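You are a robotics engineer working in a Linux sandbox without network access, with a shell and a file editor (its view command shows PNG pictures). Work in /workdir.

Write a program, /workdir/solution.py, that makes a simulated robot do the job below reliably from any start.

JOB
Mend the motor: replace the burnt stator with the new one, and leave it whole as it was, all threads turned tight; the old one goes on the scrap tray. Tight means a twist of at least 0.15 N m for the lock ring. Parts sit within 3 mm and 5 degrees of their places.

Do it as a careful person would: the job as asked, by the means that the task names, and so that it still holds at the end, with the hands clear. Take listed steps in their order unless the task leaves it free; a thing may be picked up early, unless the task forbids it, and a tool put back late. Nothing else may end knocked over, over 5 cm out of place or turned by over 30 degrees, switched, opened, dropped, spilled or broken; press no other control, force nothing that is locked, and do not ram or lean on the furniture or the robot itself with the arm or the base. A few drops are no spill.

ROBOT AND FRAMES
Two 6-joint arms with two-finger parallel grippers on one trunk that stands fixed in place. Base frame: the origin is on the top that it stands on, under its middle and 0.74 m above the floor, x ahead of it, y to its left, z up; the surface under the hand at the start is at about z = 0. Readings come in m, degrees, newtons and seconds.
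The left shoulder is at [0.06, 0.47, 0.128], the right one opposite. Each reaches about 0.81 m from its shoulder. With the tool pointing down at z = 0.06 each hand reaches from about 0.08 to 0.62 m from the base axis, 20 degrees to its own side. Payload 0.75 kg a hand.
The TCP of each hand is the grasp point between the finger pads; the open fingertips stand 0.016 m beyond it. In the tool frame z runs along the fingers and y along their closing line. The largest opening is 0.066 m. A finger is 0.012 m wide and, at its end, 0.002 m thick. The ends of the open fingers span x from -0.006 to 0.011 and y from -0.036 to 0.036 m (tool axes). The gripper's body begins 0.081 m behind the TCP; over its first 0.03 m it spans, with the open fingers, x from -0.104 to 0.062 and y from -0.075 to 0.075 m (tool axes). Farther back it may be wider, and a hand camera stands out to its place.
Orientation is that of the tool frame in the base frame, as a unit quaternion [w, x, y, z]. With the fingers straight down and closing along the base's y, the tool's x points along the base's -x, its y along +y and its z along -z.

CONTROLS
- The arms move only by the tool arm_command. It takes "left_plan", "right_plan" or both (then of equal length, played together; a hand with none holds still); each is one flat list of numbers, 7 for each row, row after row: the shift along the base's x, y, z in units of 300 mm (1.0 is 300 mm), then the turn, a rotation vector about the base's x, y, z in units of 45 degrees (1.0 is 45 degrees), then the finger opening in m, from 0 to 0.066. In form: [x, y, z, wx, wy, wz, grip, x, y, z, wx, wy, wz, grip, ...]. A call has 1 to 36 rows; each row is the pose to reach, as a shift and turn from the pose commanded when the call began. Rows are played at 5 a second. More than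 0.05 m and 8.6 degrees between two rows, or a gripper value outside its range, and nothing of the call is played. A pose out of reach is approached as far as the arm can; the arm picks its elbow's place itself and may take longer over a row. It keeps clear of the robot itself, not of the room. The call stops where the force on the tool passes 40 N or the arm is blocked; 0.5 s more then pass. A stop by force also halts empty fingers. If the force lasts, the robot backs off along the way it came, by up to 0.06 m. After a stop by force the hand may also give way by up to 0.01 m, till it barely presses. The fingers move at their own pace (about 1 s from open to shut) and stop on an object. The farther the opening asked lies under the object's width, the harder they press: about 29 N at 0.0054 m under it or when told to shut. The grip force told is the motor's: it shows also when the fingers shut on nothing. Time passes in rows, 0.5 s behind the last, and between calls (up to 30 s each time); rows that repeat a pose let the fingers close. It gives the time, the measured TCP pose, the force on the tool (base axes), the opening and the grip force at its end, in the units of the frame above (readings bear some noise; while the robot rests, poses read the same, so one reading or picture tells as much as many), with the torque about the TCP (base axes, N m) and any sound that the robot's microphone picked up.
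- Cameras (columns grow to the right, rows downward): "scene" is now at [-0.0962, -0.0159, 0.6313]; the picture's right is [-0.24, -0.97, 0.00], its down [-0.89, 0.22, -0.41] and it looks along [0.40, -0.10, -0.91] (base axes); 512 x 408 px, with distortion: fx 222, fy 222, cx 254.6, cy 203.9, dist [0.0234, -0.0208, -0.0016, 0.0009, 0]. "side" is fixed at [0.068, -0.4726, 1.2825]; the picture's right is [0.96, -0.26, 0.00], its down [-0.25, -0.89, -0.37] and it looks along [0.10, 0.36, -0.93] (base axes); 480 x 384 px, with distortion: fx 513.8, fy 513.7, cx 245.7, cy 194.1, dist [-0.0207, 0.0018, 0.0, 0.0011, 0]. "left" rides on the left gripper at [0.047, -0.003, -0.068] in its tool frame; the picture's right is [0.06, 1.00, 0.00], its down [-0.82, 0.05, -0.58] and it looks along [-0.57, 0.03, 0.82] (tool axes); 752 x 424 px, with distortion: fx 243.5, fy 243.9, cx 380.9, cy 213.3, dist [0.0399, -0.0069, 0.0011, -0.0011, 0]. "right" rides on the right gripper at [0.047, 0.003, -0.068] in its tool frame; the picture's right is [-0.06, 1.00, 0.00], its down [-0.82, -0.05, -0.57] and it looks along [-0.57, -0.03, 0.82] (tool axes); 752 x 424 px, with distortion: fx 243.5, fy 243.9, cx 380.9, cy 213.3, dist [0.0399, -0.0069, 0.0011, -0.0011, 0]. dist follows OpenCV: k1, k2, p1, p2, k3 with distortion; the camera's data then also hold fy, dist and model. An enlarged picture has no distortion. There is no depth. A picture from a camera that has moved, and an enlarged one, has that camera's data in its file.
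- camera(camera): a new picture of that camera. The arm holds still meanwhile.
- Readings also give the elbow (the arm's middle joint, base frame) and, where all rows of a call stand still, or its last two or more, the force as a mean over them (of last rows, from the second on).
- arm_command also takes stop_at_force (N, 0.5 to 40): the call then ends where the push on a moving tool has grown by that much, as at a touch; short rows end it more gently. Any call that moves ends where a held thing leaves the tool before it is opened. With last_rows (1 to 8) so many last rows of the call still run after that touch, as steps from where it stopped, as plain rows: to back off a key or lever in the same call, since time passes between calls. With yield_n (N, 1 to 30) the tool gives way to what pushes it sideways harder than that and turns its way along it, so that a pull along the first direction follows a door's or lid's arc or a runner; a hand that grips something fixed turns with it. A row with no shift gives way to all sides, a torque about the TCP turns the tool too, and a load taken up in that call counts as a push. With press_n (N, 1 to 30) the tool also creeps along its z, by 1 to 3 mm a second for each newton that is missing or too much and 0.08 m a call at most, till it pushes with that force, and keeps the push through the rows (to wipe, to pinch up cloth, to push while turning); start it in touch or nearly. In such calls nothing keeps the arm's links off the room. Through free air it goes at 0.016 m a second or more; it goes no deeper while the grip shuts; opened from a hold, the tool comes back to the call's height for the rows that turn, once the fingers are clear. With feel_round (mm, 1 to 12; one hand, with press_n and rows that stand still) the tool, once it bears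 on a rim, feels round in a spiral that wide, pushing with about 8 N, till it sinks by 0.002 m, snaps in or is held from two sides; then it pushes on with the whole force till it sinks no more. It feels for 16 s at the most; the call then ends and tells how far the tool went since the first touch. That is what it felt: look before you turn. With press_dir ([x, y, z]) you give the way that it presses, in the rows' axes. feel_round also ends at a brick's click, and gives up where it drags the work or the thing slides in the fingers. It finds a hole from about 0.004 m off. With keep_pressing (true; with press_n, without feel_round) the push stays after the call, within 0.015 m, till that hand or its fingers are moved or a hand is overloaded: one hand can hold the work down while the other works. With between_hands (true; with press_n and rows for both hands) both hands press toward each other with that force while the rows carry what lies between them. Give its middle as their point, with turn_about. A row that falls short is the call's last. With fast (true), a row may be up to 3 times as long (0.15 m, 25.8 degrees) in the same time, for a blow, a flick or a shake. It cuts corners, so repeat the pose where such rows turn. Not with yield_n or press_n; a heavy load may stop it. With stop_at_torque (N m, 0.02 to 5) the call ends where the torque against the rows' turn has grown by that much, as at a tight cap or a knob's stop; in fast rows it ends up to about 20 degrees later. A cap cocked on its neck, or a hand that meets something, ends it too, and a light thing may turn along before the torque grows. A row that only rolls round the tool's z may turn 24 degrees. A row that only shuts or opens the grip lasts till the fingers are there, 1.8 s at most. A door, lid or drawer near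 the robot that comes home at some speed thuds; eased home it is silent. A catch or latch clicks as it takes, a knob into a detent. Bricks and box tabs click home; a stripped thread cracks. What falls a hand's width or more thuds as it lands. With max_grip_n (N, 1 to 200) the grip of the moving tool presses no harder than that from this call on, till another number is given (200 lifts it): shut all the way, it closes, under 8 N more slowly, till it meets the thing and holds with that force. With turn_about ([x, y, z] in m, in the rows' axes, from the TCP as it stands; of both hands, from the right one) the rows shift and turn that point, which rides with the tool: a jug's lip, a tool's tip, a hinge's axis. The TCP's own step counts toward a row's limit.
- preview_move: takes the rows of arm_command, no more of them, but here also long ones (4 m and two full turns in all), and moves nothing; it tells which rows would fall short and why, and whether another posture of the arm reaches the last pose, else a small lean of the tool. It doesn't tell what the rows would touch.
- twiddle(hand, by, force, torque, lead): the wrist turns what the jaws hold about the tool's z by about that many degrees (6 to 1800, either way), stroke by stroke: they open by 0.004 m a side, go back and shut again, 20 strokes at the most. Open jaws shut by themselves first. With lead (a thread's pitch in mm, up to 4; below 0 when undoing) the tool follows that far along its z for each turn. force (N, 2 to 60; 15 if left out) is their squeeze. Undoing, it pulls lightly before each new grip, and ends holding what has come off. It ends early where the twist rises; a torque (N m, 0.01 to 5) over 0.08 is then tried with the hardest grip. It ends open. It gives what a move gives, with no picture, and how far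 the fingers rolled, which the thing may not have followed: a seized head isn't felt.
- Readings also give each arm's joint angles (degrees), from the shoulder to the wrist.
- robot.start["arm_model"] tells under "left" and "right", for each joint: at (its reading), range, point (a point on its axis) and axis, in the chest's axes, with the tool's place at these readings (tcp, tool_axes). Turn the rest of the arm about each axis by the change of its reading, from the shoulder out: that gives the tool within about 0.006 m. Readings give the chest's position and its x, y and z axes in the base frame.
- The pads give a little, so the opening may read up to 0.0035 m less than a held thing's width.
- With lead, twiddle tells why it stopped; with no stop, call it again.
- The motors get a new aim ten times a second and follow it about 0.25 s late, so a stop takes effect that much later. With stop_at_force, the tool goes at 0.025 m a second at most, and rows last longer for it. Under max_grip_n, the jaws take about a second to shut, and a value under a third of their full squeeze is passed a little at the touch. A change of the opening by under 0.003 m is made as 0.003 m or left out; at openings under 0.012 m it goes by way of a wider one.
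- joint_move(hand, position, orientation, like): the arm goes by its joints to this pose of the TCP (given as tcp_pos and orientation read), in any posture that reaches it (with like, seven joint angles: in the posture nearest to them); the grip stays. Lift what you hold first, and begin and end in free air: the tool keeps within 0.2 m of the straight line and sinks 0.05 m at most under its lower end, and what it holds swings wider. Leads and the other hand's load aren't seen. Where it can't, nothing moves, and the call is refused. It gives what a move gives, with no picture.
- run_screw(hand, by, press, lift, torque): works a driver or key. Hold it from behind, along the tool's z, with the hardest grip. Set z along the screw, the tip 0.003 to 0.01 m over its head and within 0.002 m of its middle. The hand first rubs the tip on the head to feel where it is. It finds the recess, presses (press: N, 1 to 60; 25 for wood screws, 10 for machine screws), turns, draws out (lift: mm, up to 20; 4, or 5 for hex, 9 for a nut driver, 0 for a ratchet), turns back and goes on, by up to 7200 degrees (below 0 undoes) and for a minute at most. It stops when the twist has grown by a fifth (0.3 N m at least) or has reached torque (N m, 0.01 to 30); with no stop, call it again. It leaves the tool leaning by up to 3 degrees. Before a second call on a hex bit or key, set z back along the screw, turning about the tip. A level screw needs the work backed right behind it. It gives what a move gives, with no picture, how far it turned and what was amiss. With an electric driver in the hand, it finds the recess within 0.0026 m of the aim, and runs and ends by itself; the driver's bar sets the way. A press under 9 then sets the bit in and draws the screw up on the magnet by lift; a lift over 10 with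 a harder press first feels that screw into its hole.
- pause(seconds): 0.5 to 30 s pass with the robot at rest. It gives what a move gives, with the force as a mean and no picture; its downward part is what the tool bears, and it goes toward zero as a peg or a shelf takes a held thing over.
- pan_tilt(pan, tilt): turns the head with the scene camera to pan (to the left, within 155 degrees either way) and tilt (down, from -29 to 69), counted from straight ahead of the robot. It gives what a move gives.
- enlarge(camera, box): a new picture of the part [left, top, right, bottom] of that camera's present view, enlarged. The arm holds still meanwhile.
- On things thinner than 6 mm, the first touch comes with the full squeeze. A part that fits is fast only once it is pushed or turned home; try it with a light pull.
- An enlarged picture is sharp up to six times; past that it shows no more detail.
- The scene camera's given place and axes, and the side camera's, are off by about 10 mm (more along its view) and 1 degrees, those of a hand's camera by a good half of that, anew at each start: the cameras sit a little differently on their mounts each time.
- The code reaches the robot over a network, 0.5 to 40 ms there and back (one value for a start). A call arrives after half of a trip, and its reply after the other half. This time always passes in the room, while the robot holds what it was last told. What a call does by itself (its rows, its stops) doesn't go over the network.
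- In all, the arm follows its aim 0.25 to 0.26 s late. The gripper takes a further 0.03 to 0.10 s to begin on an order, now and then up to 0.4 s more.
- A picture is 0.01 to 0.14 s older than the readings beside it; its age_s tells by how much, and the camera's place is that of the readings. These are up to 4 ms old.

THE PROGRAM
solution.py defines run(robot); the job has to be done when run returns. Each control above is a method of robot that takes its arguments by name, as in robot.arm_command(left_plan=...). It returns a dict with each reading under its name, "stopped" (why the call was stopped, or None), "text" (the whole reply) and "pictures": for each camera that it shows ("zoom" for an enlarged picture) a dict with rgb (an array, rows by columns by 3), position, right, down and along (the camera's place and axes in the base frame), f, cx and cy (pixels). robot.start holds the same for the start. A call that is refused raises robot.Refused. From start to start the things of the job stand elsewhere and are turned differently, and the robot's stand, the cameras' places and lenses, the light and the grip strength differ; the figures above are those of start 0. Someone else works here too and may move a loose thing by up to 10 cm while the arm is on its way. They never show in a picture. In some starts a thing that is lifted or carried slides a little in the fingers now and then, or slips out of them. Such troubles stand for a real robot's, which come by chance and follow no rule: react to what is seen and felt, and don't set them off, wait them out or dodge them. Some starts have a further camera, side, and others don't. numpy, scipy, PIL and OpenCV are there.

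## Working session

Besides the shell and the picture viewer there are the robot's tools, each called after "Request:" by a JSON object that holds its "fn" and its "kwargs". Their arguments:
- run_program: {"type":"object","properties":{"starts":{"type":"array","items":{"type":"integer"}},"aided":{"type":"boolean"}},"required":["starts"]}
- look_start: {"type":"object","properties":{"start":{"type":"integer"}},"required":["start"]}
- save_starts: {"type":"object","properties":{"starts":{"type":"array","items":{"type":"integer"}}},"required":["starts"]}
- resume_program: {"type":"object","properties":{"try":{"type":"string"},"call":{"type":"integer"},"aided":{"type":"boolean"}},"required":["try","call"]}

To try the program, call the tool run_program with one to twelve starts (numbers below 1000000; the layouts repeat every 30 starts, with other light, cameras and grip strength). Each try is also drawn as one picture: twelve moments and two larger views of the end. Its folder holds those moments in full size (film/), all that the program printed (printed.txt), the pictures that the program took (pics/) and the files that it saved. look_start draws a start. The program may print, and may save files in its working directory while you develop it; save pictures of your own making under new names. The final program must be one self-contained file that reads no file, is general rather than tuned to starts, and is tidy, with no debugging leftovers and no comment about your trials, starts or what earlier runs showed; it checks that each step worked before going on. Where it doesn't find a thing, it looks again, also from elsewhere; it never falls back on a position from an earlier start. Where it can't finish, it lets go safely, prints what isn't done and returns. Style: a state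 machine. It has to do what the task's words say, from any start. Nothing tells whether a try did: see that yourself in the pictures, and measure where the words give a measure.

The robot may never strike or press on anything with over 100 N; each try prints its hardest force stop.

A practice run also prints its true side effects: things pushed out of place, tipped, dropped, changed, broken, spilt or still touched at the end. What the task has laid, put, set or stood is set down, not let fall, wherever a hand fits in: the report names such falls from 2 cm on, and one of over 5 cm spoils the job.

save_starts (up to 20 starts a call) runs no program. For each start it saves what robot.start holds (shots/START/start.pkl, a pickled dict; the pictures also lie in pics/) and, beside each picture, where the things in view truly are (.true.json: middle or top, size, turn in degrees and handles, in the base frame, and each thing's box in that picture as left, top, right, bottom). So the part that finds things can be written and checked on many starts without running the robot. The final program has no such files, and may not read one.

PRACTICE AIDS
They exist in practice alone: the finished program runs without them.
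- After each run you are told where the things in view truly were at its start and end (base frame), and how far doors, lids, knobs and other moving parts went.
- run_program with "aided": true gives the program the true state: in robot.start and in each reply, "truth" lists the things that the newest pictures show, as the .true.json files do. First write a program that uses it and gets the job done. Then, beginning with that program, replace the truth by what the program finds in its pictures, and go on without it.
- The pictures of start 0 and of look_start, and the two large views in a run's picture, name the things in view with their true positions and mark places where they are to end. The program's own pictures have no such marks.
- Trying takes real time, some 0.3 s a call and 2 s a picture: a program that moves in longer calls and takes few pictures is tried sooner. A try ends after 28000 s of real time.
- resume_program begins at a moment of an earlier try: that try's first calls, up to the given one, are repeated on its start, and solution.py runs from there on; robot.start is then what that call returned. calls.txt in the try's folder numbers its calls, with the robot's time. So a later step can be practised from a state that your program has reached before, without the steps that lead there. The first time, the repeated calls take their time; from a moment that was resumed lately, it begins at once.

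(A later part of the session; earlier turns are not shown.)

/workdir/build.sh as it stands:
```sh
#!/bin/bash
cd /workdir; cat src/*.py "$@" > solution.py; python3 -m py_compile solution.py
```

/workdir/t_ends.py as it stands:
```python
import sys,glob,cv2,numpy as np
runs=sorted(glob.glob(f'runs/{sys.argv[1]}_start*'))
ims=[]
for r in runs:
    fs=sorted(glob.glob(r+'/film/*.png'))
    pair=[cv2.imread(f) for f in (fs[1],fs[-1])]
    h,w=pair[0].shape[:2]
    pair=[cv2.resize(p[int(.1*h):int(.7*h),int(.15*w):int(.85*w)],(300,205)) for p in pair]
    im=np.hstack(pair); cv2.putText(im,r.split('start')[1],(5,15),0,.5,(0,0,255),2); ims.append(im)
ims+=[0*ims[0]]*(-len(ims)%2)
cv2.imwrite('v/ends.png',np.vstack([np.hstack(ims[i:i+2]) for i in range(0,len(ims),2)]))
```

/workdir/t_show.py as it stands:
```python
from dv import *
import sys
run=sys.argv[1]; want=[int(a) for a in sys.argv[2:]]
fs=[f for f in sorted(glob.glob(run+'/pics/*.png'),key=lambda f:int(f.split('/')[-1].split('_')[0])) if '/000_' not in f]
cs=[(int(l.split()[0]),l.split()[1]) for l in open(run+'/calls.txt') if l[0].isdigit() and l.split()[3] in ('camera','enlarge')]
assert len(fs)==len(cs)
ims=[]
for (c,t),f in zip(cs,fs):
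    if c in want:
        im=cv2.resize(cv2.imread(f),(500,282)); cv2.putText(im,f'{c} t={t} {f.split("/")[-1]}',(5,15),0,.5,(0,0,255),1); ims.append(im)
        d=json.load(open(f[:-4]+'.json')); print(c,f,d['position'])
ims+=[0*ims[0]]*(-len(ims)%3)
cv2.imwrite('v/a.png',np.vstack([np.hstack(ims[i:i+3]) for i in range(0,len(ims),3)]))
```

Request:
{"fn": "run_program", "kwargs": {"starts": [14,16,12,22], "aided": true}}

```text
start 14: the program ran to its end; ended at 490 s after 365 calls; force stops 0; side effects: none; picture: runs/082_start14/film.png
truly, at the start (base frame, m): thrust stand middle [0.263, 0.073, 0.043], turned -122.0 degrees; new stator middle [0.337, 0.332, 0.012], turned -109.0 degrees; propeller rotor middle [0.263, 0.073, 0.087], turned -122.0 degrees; wire guard middle [0.263, 0.073, 0.085], turned -122.0 degrees; scrap tray top [0.38, -0.225, 0.004], turned -102.0 degrees; scrap tray middle [0.38, -0.225, 0.014], turned -102.0 degrees; spares tray middle [0.337, 0.332, 0.007], turned -109.0 degrees; motor leaflet middle [0.542, 0.094, 0.133], turned -95.0 degrees
truly, at the end (base frame, m): thrust stand middle [0.263, 0.075, 0.043], turned -122.0 degrees; new stator middle [0.262, 0.074, 0.069], turned -123.0 degrees; lock ring middle [0.305, 0.513, 0.005], turned -86.0 degrees; propeller rotor middle [0.424, 0.548, 0.027], turned -48.0 degrees; wire guard middle [0.117, 0.206, 0.073], turned 149.0 degrees; burnt stator middle [0.377, -0.222, 0.012], turned 16.0 degrees; scrap tray top [0.38, -0.225, 0.004], turned -102.0 degrees; spares tray middle [0.337, 0.332, 0.007], turned -109.0 degrees; scrap tray middle [0.38, -0.225, 0.014], turned -102.0 degrees
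! put [310. 220.   0.] [[np.float64(22027.78), np.float64(84.42)], [np.float64(0.64), np.float64(83.83)]]
! stator: RING_ON 363 483.4

start 16: the program ran to its end; ended at 432 s after 312 calls; force stops 0; side effects: none; picture: runs/082_start16/film.png
truly, at the start (base frame, m): thrust stand middle [0.202, 0.023, 0.043], turned -115.0 degrees; new stator middle [0.24, 0.258, 0.012], turned -98.0 degrees; lock ring middle [0.202, 0.023, 0.08], turned -115.0 degrees; propeller rotor middle [0.202, 0.023, 0.087], turned -115.0 degrees; wire guard middle [0.202, 0.023, 0.085], turned -115.0 degrees; scrap tray top [0.168, -0.249, 0.004], turned -122.0 degrees; motor leaflet middle [0.464, 0.005, 0.133], turned -88.0 degrees; spares tray middle [0.24, 0.258, 0.007], turned -98.0 degrees; scrap tray middle [0.168, -0.249, 0.014], turned -122.0 degrees
truly, at the end (base frame, m): thrust stand middle [0.202, 0.023, 0.043], turned -115.0 degrees; new stator middle [0.202, 0.023, 0.069], turned -115.0 degrees; lock ring middle [0.179, 0.178, 0.005], turned 159.0 degrees; propeller rotor middle [0.113, 0.238, 0.027], turned -102.0 degrees; wire guard middle [0.442, 0.439, 0.073], turned -47.0 degrees; burnt stator middle [0.169, -0.249, 0.012], turned 1.0 degrees; scrap tray top [0.168, -0.249, 0.004], turned -122.0 degrees; spares tray middle [0.24, 0.258, 0.007], turned -98.0 degrees; scrap tray middle [0.168, -0.249, 0.014], turned -122.0 degrees
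! put [240. 150.   0.] [[np.float64(2508.37), np.float64(3.06)], [np.float64(0.59), np.float64(2.34)]]
! stator: RING_ON 309 422.1

start 12: the program crashed; ended at 275 s after 182 calls; force stops 0; side effects: km burnt is still touched; picture: runs/082_start12/film.png
truly, at the start (base frame, m): thrust stand middle [0.196, 0.067, 0.043], turned -110.0 degrees; new stator middle [0.247, 0.282, 0.012], turned -76.0 degrees; propeller rotor middle [0.196, 0.067, 0.087], turned -110.0 degrees; wire guard middle [0.196, 0.067, 0.085], turned -110.0 degrees; scrap tray top [0.212, -0.177, 0.004], turned -86.0 degrees; motor leaflet middle [0.466, 0.085, 0.133], turned -91.0 degrees; scrap tray middle [0.212, -0.177, 0.014], turned -86.0 degrees; spares tray middle [0.247, 0.282, 0.007], turned -76.0 degrees
truly, at the end (base frame, m): thrust stand middle [0.196, 0.068, 0.043], turned -110.0 degrees; new stator middle [0.247, 0.282, 0.012], turned -76.0 degrees; lock ring middle [0.284, 0.18, 0.005], turned -159.0 degrees; propeller rotor middle [0.152, 0.216, 0.027], turned 170.0 degrees; wire guard middle [0.4, 0.501, 0.073], turned 47.0 degrees; burnt stator middle [0.197, 0.069, 0.1], turned -109.0 degrees; scrap tray top [0.212, -0.177, 0.004], turned -86.0 degrees; spares tray middle [0.247, 0.282, 0.007], turned -76.0 degrees; motor leaflet middle [0.466, 0.085, 0.133], turned -91.0 degrees; scrap tray middle [0.212, -0.177, 0.014], turned -86.0 degrees
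Traceback (most recent call last):
  File "solution.py", line 2206, in run
    if 'custom' in globals(): return custom(job)
                                     ~~~~~~^^^^^
  File "solution.py", line 2223, in custom
    pose=best(best_)[1]; job.travel(arm,raised(pose,MARGIN)@inv(arm.hold)); job.lower(arm)
         ~~~~^^^^^^^
  File "solution.py", line 82, in best
    return min(choices, key=lambda choice: choice[0])
ValueError: min() iterable argument is empty

start 22: the program ran to its end; ended at 484 s after 364 calls; force stops 0; side effects: none; picture: runs/082_start22/film.png
truly, at the start (base frame, m): thrust stand middle [0.295, 0.033, 0.043], turned -124.0 degrees; new stator middle [0.324, 0.279, 0.012], turned -115.0 degrees; lock ring middle [0.295, 0.033, 0.08], turned -124.0 degrees; propeller rotor middle [0.295, 0.033, 0.087], turned -124.0 degrees; wire guard middle [0.295, 0.033, 0.085], turned -124.0 degrees; burnt stator middle [0.295, 0.033, 0.069], turned -124.0 degrees; scrap tray top [0.369, -0.23, 0.004], turned -91.0 degrees; scrap tray middle [0.369, -0.23, 0.014], turned -91.0 degrees; spares tray middle [0.324, 0.279, 0.007], turned -115.0 degrees; motor leaflet middle [0.578, 0.147, 0.133], turned -97.0 degrees
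truly, at the end (base frame, m): thrust stand middle [0.295, 0.033, 0.043], turned -124.0 degrees; new stator middle [0.295, 0.032, 0.069], turned -156.0 degrees; lock ring middle [0.193, 0.27, 0.005], turned -96.0 degrees; propeller rotor middle [0.138, 0.199, 0.027], turned 103.0 degrees; wire guard middle [0.426, 0.505, 0.073], turned -40.0 degrees; burnt stator middle [0.367, -0.228, 0.012], turned -151.0 degrees; scrap tray top [0.369, -0.23, 0.004], turned -91.0 degrees; spares tray middle [0.324, 0.279, 0.007], turned -115.0 degrees; scrap tray middle [0.369, -0.23, 0.014], turned -91.0 degrees; motor leaflet middle [0.578, 0.147, 0.133], turned -97.0 degrees
! put [190. 220.   0.] [[np.float64(22027.56), np.float64(7.6)], [np.float64(0.49), np.float64(7.01)]]
! stator: RING_ON 362 477.0
```

```bash
cd /workdir && rm -rf old/v13; cp -r src old/v13 && ./build.sh && cp solution.py old/final_v13.py && md5sum solution.py && wc -l solution.py && grep -c "truth\|pickle\|harness" solution.py; diff old/final_v12.py solution.py
```

```text
5b42a8a554a47d3e37c620685a0e73f2  solution.py
2102 solution.py
0
970,971c970,971
<         return [knob @ turn(toward(way), tip) @ turn(EZ, yaw) @ inv(knob)
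<                 for tip in (8, 18) for way in range(0, 360, 45) for yaw in range(0, self.period, 10)]
---
>         return [knob @ turn(toward(way), tip) @ turn(EZ, self.yaw + yaw) @ inv(knob)
>                 for tip in (8, 18) for way in range(0, 360, 45) for yaw in range(-40, 41, 10)]
1245a1246,1248
>     def on_tray(self, part):
>         return np.abs(apply(inv(self.scrap.pose), part.place)[:2]).max() < 0.05
> 
1611c1614,1617
<         """A pose from which the hand's camera sees a place, as near over it as the arm reaches with ease."""
---
>         """A pose from which the hand's camera sees a place, as near over it as the arm reaches with ease.
> 
>         A hand that has to stay beyond the place leans back toward it.
>         """
1613,1615c1619,1622
<         poses = [hand_pose(place * (1, 1, 0) + height * EZ + ahead * EX - back * toward(way), way, tilt)
<                  for ahead in (0, 0.04, 0.08, 0.12)
<                  for back in aback + np.array([0, 0.04, 0.08, 0.12, 0.16, -0.04, -0.08]) for tilt in (0, 10, 20)]
---
>         offsets = [height * EZ + ahead * EX - back * toward(way) for ahead in (0, 0.04, 0.08, 0.12)
>                    for back in aback + np.array([0, 0.04, 0.08, 0.12, 0.16, -0.04, -0.08])]
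>         poses = [hand_pose(place * (1, 1, 0) + offset, way, tilt - np.degrees(max(0, offset @ toward(way)) / height))
>                  for offset in offsets for tilt in (0, 10, 20)]
1825c1832,1833
<             self.sight.stand(arm, detail)
---
>             self.sight.note_turn(arm, self.sight.stand(arm, detail), part)
>             arm.hold = inv(arm.pose()) @ part.pose
2021c2029,2039
<         self.put_on_tray(self.take(self.room.old, self.room.best_drop))
---
>         """If the stator has fallen out of reach of the arm by the tray, the other passes it on by way of the stand."""
>         room = self.room
> 
>         def strain(then):
>             return min(room.best_grasp(arm, room.old, then)[0] for arm in self.arms)
> 
>         if not room.on_stand(room.old) and strain(room.best_drop) > strain(room.best_seat) + 3:
>             self.mount(self.take(room.old, room.best_seat))
>         self.put_on_tray(self.take(room.old, room.best_drop))
>         if not room.on_tray(room.old):
>             raise Trouble("the burnt stator has come to stand outside the scrap tray")
```

Request:
{"fn": "run_program", "kwargs": {"starts": [12024,12025,12026,12027,12028,12029,12030,12031,12032,12033,12034,12035]}}

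```text
start 12024: the program ran to its end; ended at 737 s after 596 calls; force stops 0; side effects: none; picture: runs/083_start12024/film.png
truly, at the start (base frame, m): thrust stand middle [0.208, -0.064, 0.043], turned -80.0 degrees; new stator middle [0.221, 0.241, 0.012], turned -82.0 degrees; lock ring middle [0.208, -0.064, 0.08], turned -80.0 degrees; propeller rotor middle [0.208, -0.064, 0.087], turned -80.0 degrees; wire guard middle [0.208, -0.064, 0.085], turned -80.0 degrees; burnt stator middle [0.208, -0.064, 0.069], turned -80.0 degrees; scrap tray top [0.187, -0.287, 0.004], turned -89.0 degrees; motor leaflet middle [0.464, -0.084, 0.133], turned -89.0 degrees; spares tray middle [0.221, 0.241, 0.007], turned -82.0 degrees; scrap tray middle [0.187, -0.287, 0.014], turned -89.0 degrees
truly, at the end (base frame, m): thrust stand middle [0.208, -0.064, 0.043], turned -80.0 degrees; new stator middle [0.208, -0.064, 0.069], turned -80.0 degrees; lock ring middle [0.208, -0.064, 0.08], turned 48.0 degrees; propeller rotor middle [0.208, -0.064, 0.087], turned -79.0 degrees; wire guard middle [0.208, -0.064, 0.085], turned -80.0 degrees; burnt stator middle [0.191, -0.286, 0.012], turned 151.0 degrees; scrap tray top [0.188, -0.287, 0.004], turned -89.0 degrees; scrap tray middle [0.188, -0.287, 0.014], turned -89.0 degrees; spares tray middle [0.221, 0.241, 0.007], turned -82.0 degrees; motor leaflet middle [0.464, -0.084, 0.133], turned -89.0 degrees

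start 12025: the program ran to its end; ended at 843 s after 685 calls; force stops 0; side effects: none; picture: runs/083_start12025/film.png
truly, at the start (base frame, m): thrust stand middle [0.225, 0.01, 0.043], turned -75.0 degrees; new stator middle [0.28, 0.229, 0.012], turned -100.0 degrees; lock ring middle [0.225, 0.01, 0.08], turned -75.0 degrees; propeller rotor middle [0.225, 0.01, 0.087], turned -75.0 degrees; wire guard middle [0.225, 0.01, 0.085], turned -75.0 degrees; scrap tray top [0.253, -0.231, 0.004], turned -76.0 degrees; motor leaflet middle [0.486, 0.105, 0.133], turned -95.0 degrees; spares tray middle [0.28, 0.229, 0.007], turned -100.0 degrees; scrap tray middle [0.253, -0.231, 0.014], turned -76.0 degrees
truly, at the end (base frame, m): thrust stand middle [0.225, 0.01, 0.043], turned -75.0 degrees; new stator middle [0.225, 0.009, 0.069], turned -75.0 degrees; lock ring middle [0.225, 0.01, 0.08], turned 60.0 degrees; propeller rotor middle [0.225, 0.01, 0.087], turned -76.0 degrees; wire guard middle [0.225, 0.01, 0.085], turned -75.0 degrees; burnt stator middle [0.253, -0.231, 0.012], turned -124.0 degrees; scrap tray top [0.253, -0.231, 0.004], turned -76.0 degrees; scrap tray middle [0.253, -0.231, 0.014], turned -76.0 degrees; spares tray middle [0.28, 0.229, 0.007], turned -100.0 degrees; motor leaflet middle [0.486, 0.105, 0.133], turned -95.0 degrees
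Trying to push the guard on: the wire guard isn't seen where it was expected.

start 12026: the program ran to its end; ended at 766 s after 630 calls; force stops 0; side effects: none; picture: runs/083_start12026/film.png
truly, at the start (base frame, m): thrust stand middle [0.247, -0.014, 0.043], turned -94.0 degrees; new stator middle [0.271, 0.23, 0.012], turned -84.0 degrees; lock ring middle [0.247, -0.014, 0.08], turned -94.0 degrees; propeller rotor middle [0.247, -0.014, 0.087], turned -94.0 degrees; wire guard middle [0.247, -0.014, 0.085], turned -94.0 degrees; burnt stator middle [0.247, -0.014, 0.069], turned -94.0 degrees; scrap tray top [0.339, -0.266, 0.004], turned -98.0 degrees; motor leaflet middle [0.497, 0.095, 0.133], turned -83.0 degrees; scrap tray middle [0.339, -0.266, 0.014], turned -98.0 degrees; spares tray middle [0.271, 0.23, 0.007], turned -84.0 degrees
truly, at the end (base frame, m): thrust stand middle [0.247, -0.014, 0.043], turned -94.0 degrees; new stator middle [0.247, -0.014, 0.069], turned -95.0 degrees; lock ring middle [0.247, -0.014, 0.08], turned 84.0 degrees; propeller rotor middle [0.247, -0.014, 0.087], turned -96.0 degrees; wire guard middle [0.247, -0.014, 0.085], turned -94.0 degrees; burnt stator middle [0.339, -0.267, 0.012], turned -120.0 degrees; scrap tray top [0.339, -0.266, 0.004], turned -98.0 degrees; scrap tray middle [0.339, -0.266, 0.014], turned -98.0 degrees; spares tray middle [0.271, 0.23, 0.007], turned -84.0 degrees; motor leaflet middle [0.497, 0.095, 0.133], turned -83.0 degrees

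start 12027: the program ran to its end; ended at 794 s after 647 calls; force stops 0; side effects: none; picture: runs/083_start12027/film.png
truly, at the start (base frame, m): thrust stand middle [0.286, 0.011, 0.043], turned -68.0 degrees; new stator middle [0.364, 0.268, 0.012], turned -66.0 degrees; lock ring middle [0.286, 0.011, 0.08], turned -68.0 degrees; propeller rotor middle [0.286, 0.011, 0.087], turned -68.0 degrees; wire guard middle [0.286, 0.011, 0.085], turned -68.0 degrees; burnt stator middle [0.286, 0.011, 0.069], turned -68.0 degrees; scrap tray top [0.34, -0.288, 0.004], turned -60.0 degrees; spares tray middle [0.364, 0.268, 0.007], turned -66.0 degrees; scrap tray middle [0.34, -0.288, 0.014], turned -60.0 degrees; motor leaflet middle [0.544, -0.05, 0.133], turned -90.0 degrees
truly, at the end (base frame, m): thrust stand middle [0.286, 0.012, 0.043], turned -68.0 degrees; new stator middle [0.285, 0.011, 0.069], turned -69.0 degrees; lock ring middle [0.286, 0.012, 0.08], turned 109.0 degrees; propeller rotor middle [0.286, 0.012, 0.087], turned -70.0 degrees; wire guard middle [0.286, 0.012, 0.085], turned -68.0 degrees; burnt stator middle [0.342, -0.29, 0.012], turned -45.0 degrees; scrap tray top [0.34, -0.288, 0.004], turned -60.0 degrees; scrap tray middle [0.34, -0.288, 0.014], turned -60.0 degrees; spares tray middle [0.364, 0.268, 0.007], turned -66.0 degrees

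start 12028: the program ran to its end; ended at 782 s after 621 calls; force stops 0; side effects: none; picture: runs/083_start12028/film.png
truly, at the start (base frame, m): thrust stand middle [0.243, -0.021, 0.043], turned -103.0 degrees; new stator middle [0.307, 0.293, 0.012], turned -84.0 degrees; lock ring middle [0.243, -0.021, 0.08], turned -103.0 degrees; propeller rotor middle [0.243, -0.021, 0.087], turned -103.0 degrees; wire guard middle [0.243, -0.021, 0.085], turned -103.0 degrees; burnt stator middle [0.243, -0.021, 0.069], turned -103.0 degrees; scrap tray top [0.262, -0.264, 0.004], turned -110.0 degrees; motor leaflet middle [0.507, 0.048, 0.133], turned -91.0 degrees; scrap tray middle [0.262, -0.264, 0.014], turned -110.0 degrees; spares tray middle [0.307, 0.293, 0.007], turned -84.0 degrees
truly, at the end (base frame, m): thrust stand middle [0.243, -0.021, 0.043], turned -103.0 degrees; new stator middle [0.243, -0.021, 0.069], turned -104.0 degrees; lock ring middle [0.243, -0.021, 0.08], turned 22.0 degrees; propeller rotor middle [0.243, -0.021, 0.087], turned 75.0 degrees; wire guard middle [0.243, -0.021, 0.085], turned -103.0 degrees; burnt stator middle [0.263, -0.265, 0.012], turned -150.0 degrees; scrap tray top [0.262, -0.264, 0.004], turned -110.0 degrees; spares tray middle [0.307, 0.293, 0.007], turned -84.0 degrees; scrap tray middle [0.262, -0.264, 0.014], turned -110.0 degrees

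start 12029: the program ran to its end; ended at 768 s after 628 calls; force stops 0; side effects: none; picture: runs/083_start12029/film.png
truly, at the start (base frame, m): thrust stand middle [0.239, -0.06, 0.043], turned -95.0 degrees; new stator middle [0.269, 0.145, 0.012], turned -57.0 degrees; lock ring middle [0.239, -0.06, 0.08], turned -95.0 degrees; propeller rotor middle [0.239, -0.06, 0.087], turned -95.0 degrees; wire guard middle [0.239, -0.06, 0.085], turned -95.0 degrees; burnt stator middle [0.239, -0.06, 0.069], turned -95.0 degrees; scrap tray top [0.281, -0.266, 0.004], turned -76.0 degrees; scrap tray middle [0.281, -0.266, 0.014], turned -76.0 degrees; spares tray middle [0.269, 0.145, 0.007], turned -57.0 degrees; motor leaflet middle [0.513, -0.026, 0.133], turned -80.0 degrees
truly, at the end (base frame, m): thrust stand middle [0.239, -0.06, 0.043], turned -95.0 degrees; new stator middle [0.239, -0.059, 0.069], turned -65.0 degrees; lock ring middle [0.239, -0.06, 0.08], turned -175.0 degrees; propeller rotor middle [0.239, -0.06, 0.087], turned -94.0 degrees; wire guard middle [0.239, -0.06, 0.085], turned -95.0 degrees; burnt stator middle [0.28, -0.269, 0.012], turned -135.0 degrees; scrap tray top [0.281, -0.266, 0.004], turned -76.0 degrees; scrap tray middle [0.281, -0.266, 0.014], turned -76.0 degrees; spares tray middle [0.269, 0.145, 0.007], turned -57.0 degrees
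Trying to push the rotor on: the right arm was stopped: stopped in row 8 (right hand): the held thing left the tool; the commanded pose is now the measured one.

start 12030: the program ran to its end; ended at 747 s after 610 calls; force stops 0; side effects: none; picture: runs/083_start12030/film.png
truly, at the start (base frame, m): thrust stand middle [0.205, 0.009, 0.043], turned -43.0 degrees; new stator middle [0.314, 0.251, 0.012], turned -85.0 degrees; propeller rotor middle [0.205, 0.009, 0.087], turned -43.0 degrees; wire guard middle [0.205, 0.009, 0.085], turned -43.0 degrees; scrap tray top [0.316, -0.287, 0.004], turned -76.0 degrees; motor leaflet middle [0.544, 0.072, 0.133], turned -84.0 degrees; spares tray middle [0.314, 0.251, 0.007], turned -85.0 degrees; scrap tray middle [0.316, -0.287, 0.014], turned -76.0 degrees
truly, at the end (base frame, m): thrust stand middle [0.205, 0.009, 0.043], turned -43.0 degrees; new stator middle [0.205, 0.009, 0.069], turned -44.0 degrees; lock ring middle [0.205, 0.009, 0.08], turned -77.0 degrees; propeller rotor middle [0.205, 0.009, 0.087], turned -43.0 degrees; wire guard middle [0.205, 0.009, 0.085], turned -43.0 degrees; burnt stator middle [0.316, -0.285, 0.012], turned -120.0 degrees; scrap tray top [0.316, -0.287, 0.004], turned -76.0 degrees; scrap tray middle [0.316, -0.287, 0.014], turned -76.0 degrees; spares tray middle [0.314, 0.251, 0.007], turned -85.0 degrees

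start 12031: the program ran to its end; ended at 1078 s after 827 calls; force stops 0; side effects: none; picture: runs/083_start12031/film.png
truly, at the start (base frame, m): thrust stand middle [0.255, -0.013, 0.043], turned -128.0 degrees; new stator middle [0.308, 0.231, 0.012], turned -76.0 degrees; lock ring middle [0.255, -0.013, 0.08], turned -128.0 degrees; propeller rotor middle [0.255, -0.013, 0.087], turned -128.0 degrees; wire guard middle [0.255, -0.013, 0.085], turned -128.0 degrees; scrap tray top [0.297, -0.264, 0.004], turned -81.0 degrees; scrap tray middle [0.297, -0.264, 0.014], turned -81.0 degrees; motor leaflet middle [0.544, 0.068, 0.133], turned -86.0 degrees; spares tray middle [0.308, 0.231, 0.007], turned -76.0 degrees
truly, at the end (base frame, m): thrust stand middle [0.255, -0.013, 0.043], turned -128.0 degrees; new stator middle [0.255, -0.013, 0.069], turned -131.0 degrees; lock ring middle [0.255, -0.013, 0.08], turned -169.0 degrees; propeller rotor middle [0.255, -0.013, 0.087], turned -131.0 degrees; wire guard middle [0.255, -0.013, 0.085], turned -128.0 degrees; burnt stator middle [0.296, -0.261, 0.012], turned -133.0 degrees; scrap tray top [0.297, -0.264, 0.004], turned -81.0 degrees; scrap tray middle [0.297, -0.264, 0.014], turned -81.0 degrees; spares tray middle [0.309, 0.231, 0.007], turned -76.0 degrees
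Trying to put the burnt stator on the scrap tray: the right arm was stopped: stopped in row 1 (right hand): the held thing left the tool; the commanded pose is now the measured one.
Trying to put the burnt stator on the scrap tray: the right arm was stopped: stopped in row 1 (right hand): the held thing left the tool; the commanded pose is now the measured one.
Trying to push the guard on: the right arm was stopped: stopped in row 3 (right hand): the held thing left the tool; the commanded pose is now the measured one.

start 12032: the program ran to its end; ended at 719 s after 575 calls; force stops 0; side effects: none; picture: runs/083_start12032/film.png
truly, at the start (base frame, m): thrust stand middle [0.26, 0.059, 0.043], turned -76.0 degrees; new stator middle [0.365, 0.297, 0.012], turned -54.0 degrees; lock ring middle [0.26, 0.059, 0.08], turned -76.0 degrees; propeller rotor middle [0.26, 0.059, 0.087], turned -76.0 degrees; wire guard middle [0.26, 0.059, 0.085], turned -76.0 degrees; burnt stator middle [0.26, 0.059, 0.069], turned -76.0 degrees; scrap tray top [0.313, -0.227, 0.004], turned -74.0 degrees; scrap tray middle [0.313, -0.227, 0.014], turned -74.0 degrees; motor leaflet middle [0.566, -0.033, 0.133], turned -96.0 degrees; spares tray middle [0.365, 0.297, 0.007], turned -54.0 degrees
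truly, at the end (base frame, m): thrust stand middle [0.26, 0.059, 0.043], turned -76.0 degrees; new stator middle [0.26, 0.059, 0.069], turned -16.0 degrees; lock ring middle [0.26, 0.059, 0.08], turned -101.0 degrees; propeller rotor middle [0.26, 0.059, 0.087], turned -78.0 degrees; wire guard middle [0.26, 0.059, 0.085], turned -76.0 degrees; burnt stator middle [0.309, -0.222, 0.012], turned -98.0 degrees; scrap tray top [0.313, -0.227, 0.004], turned -74.0 degrees; spares tray middle [0.365, 0.297, 0.007], turned -54.0 degrees; scrap tray middle [0.313, -0.227, 0.014], turned -74.0 degrees

start 12033: the program ran to its end; ended at 884 s after 677 calls; force stops 0; side effects: none; picture: runs/083_start12033/film.png
truly, at the start (base frame, m): thrust stand middle [0.198, 0.005, 0.043], turned -94.0 degrees; new stator middle [0.184, 0.227, 0.012], turned -78.0 degrees; propeller rotor middle [0.198, 0.005, 0.087], turned -94.0 degrees; wire guard middle [0.198, 0.005, 0.085], turned -94.0 degrees; scrap tray top [0.219, -0.198, 0.004], turned -89.0 degrees; motor leaflet middle [0.458, 0.126, 0.133], turned -89.0 degrees; scrap tray middle [0.219, -0.198, 0.014], turned -89.0 degrees; spares tray middle [0.184, 0.227, 0.007], turned -78.0 degrees
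truly, at the end (base frame, m): thrust stand middle [0.198, 0.005, 0.043], turned -94.0 degrees; new stator middle [0.198, 0.005, 0.069], turned -63.0 degrees; lock ring middle [0.198, 0.005, 0.08], turned -146.0 degrees; propeller rotor middle [0.198, 0.005, 0.087], turned 85.0 degrees; wire guard middle [0.198, 0.005, 0.085], turned -94.0 degrees; burnt stator middle [0.219, -0.2, 0.012], turned -151.0 degrees; scrap tray top [0.219, -0.198, 0.004], turned -89.0 degrees; motor leaflet middle [0.458, 0.126, 0.133], turned -89.0 degrees; scrap tray middle [0.219, -0.198, 0.014], turned -89.0 degrees; spares tray middle [0.184, 0.227, 0.007], turned -78.0 degrees
Trying to pull the rotor off: the left arm was stopped: stopped in row 7 (left hand): the held thing left the tool; the commanded pose is now the measured one.

start 12034: the program ran to its end; ended at 784 s after 642 calls; force stops 0; side effects: none; picture: runs/083_start12034/film.png
truly, at the start (base frame, m): thrust stand middle [0.197, -0.001, 0.043], turned -83.0 degrees; new stator middle [0.301, 0.214, 0.012], turned -96.0 degrees; propeller rotor middle [0.197, -0.001, 0.087], turned -83.0 degrees; wire guard middle [0.197, -0.001, 0.085], turned -83.0 degrees; scrap tray top [0.275, -0.26, 0.004], turned -110.0 degrees; motor leaflet middle [0.528, 0.026, 0.133], turned -79.0 degrees; spares tray middle [0.301, 0.214, 0.007], turned -96.0 degrees; scrap tray middle [0.275, -0.26, 0.014], turned -110.0 degrees
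truly, at the end (base frame, m): thrust stand middle [0.197, -0.001, 0.043], turned -83.0 degrees; new stator middle [0.197, -0.001, 0.069], turned 157.0 degrees; lock ring middle [0.197, -0.001, 0.08], turned -114.0 degrees; propeller rotor middle [0.197, -0.001, 0.087], turned -79.0 degrees; wire guard middle [0.197, -0.001, 0.085], turned -83.0 degrees; burnt stator middle [0.277, -0.263, 0.012], turned -76.0 degrees; scrap tray top [0.275, -0.26, 0.004], turned -110.0 degrees; scrap tray middle [0.275, -0.26, 0.014], turned -110.0 degrees; spares tray middle [0.301, 0.214, 0.007], turned -96.0 degrees
Trying to fit the new stator: the left arm was stopped: stopped in row 3 (left hand): the held thing left the tool; the commanded pose is now the measured one.

start 12035: the program ran to its end; ended at 745 s after 597 calls; force stops 0; side effects: none; picture: runs/083_start12035/film.png
truly, at the start (base frame, m): thrust stand middle [0.194, -0.05, 0.043], turned -103.0 degrees; new stator middle [0.226, 0.239, 0.012], turned -58.0 degrees; propeller rotor middle [0.194, -0.05, 0.087], turned -103.0 degrees; wire guard middle [0.194, -0.05, 0.085], turned -103.0 degrees; scrap tray top [0.217, -0.336, 0.004], turned -71.0 degrees; motor leaflet middle [0.465, -0.042, 0.133], turned -82.0 degrees; scrap tray middle [0.217, -0.336, 0.014], turned -71.0 degrees; spares tray middle [0.226, 0.239, 0.007], turned -58.0 degrees
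truly, at the end (base frame, m): thrust stand middle [0.194, -0.05, 0.043], turned -103.0 degrees; new stator middle [0.194, -0.05, 0.069], turned -73.0 degrees; lock ring middle [0.194, -0.05, 0.08], turned -129.0 degrees; propeller rotor middle [0.194, -0.05, 0.087], turned -105.0 degrees; wire guard middle [0.194, -0.05, 0.085], turned -104.0 degrees; burnt stator middle [0.215, -0.337, 0.012], turned -59.0 degrees; scrap tray top [0.216, -0.336, 0.004], turned -71.0 degrees; scrap tray middle [0.216, -0.336, 0.014], turned -71.0 degrees; spares tray middle [0.226, 0.239, 0.007], turned -58.0 degrees
```

```bash
cd /workdir && python3 t_ends.py 083; n=$(grep pause runs/083_start12025/calls.txt | head -1 | cut -d' ' -f1); echo $n; awk -v n=$n '$1>=n-8 && $1<=n+25 && ($4=="camera"||$4=="enlarge"||$4=="pan_tilt"){printf "%s:%s:%s ", $1,$2,substr($4,1,3)}' runs/083_start12025/calls.txt; python3 t_show.py runs/083_start12025 $(awk -v n=$n '$1>=n-8 && $1<=n+25 && ($4=="camera"){printf "%s ", $1}' runs/083_start12025/calls.txt) > /dev/null
```

```text
581
579:724.8:cam 580:725.6:enl 586:741.7:cam 587:742.4:enl 591:748.9:cam 592:749.2:enl 596:755.0:cam 597:755.3:enl 600:758.7:cam 601:758.8:enl 
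```

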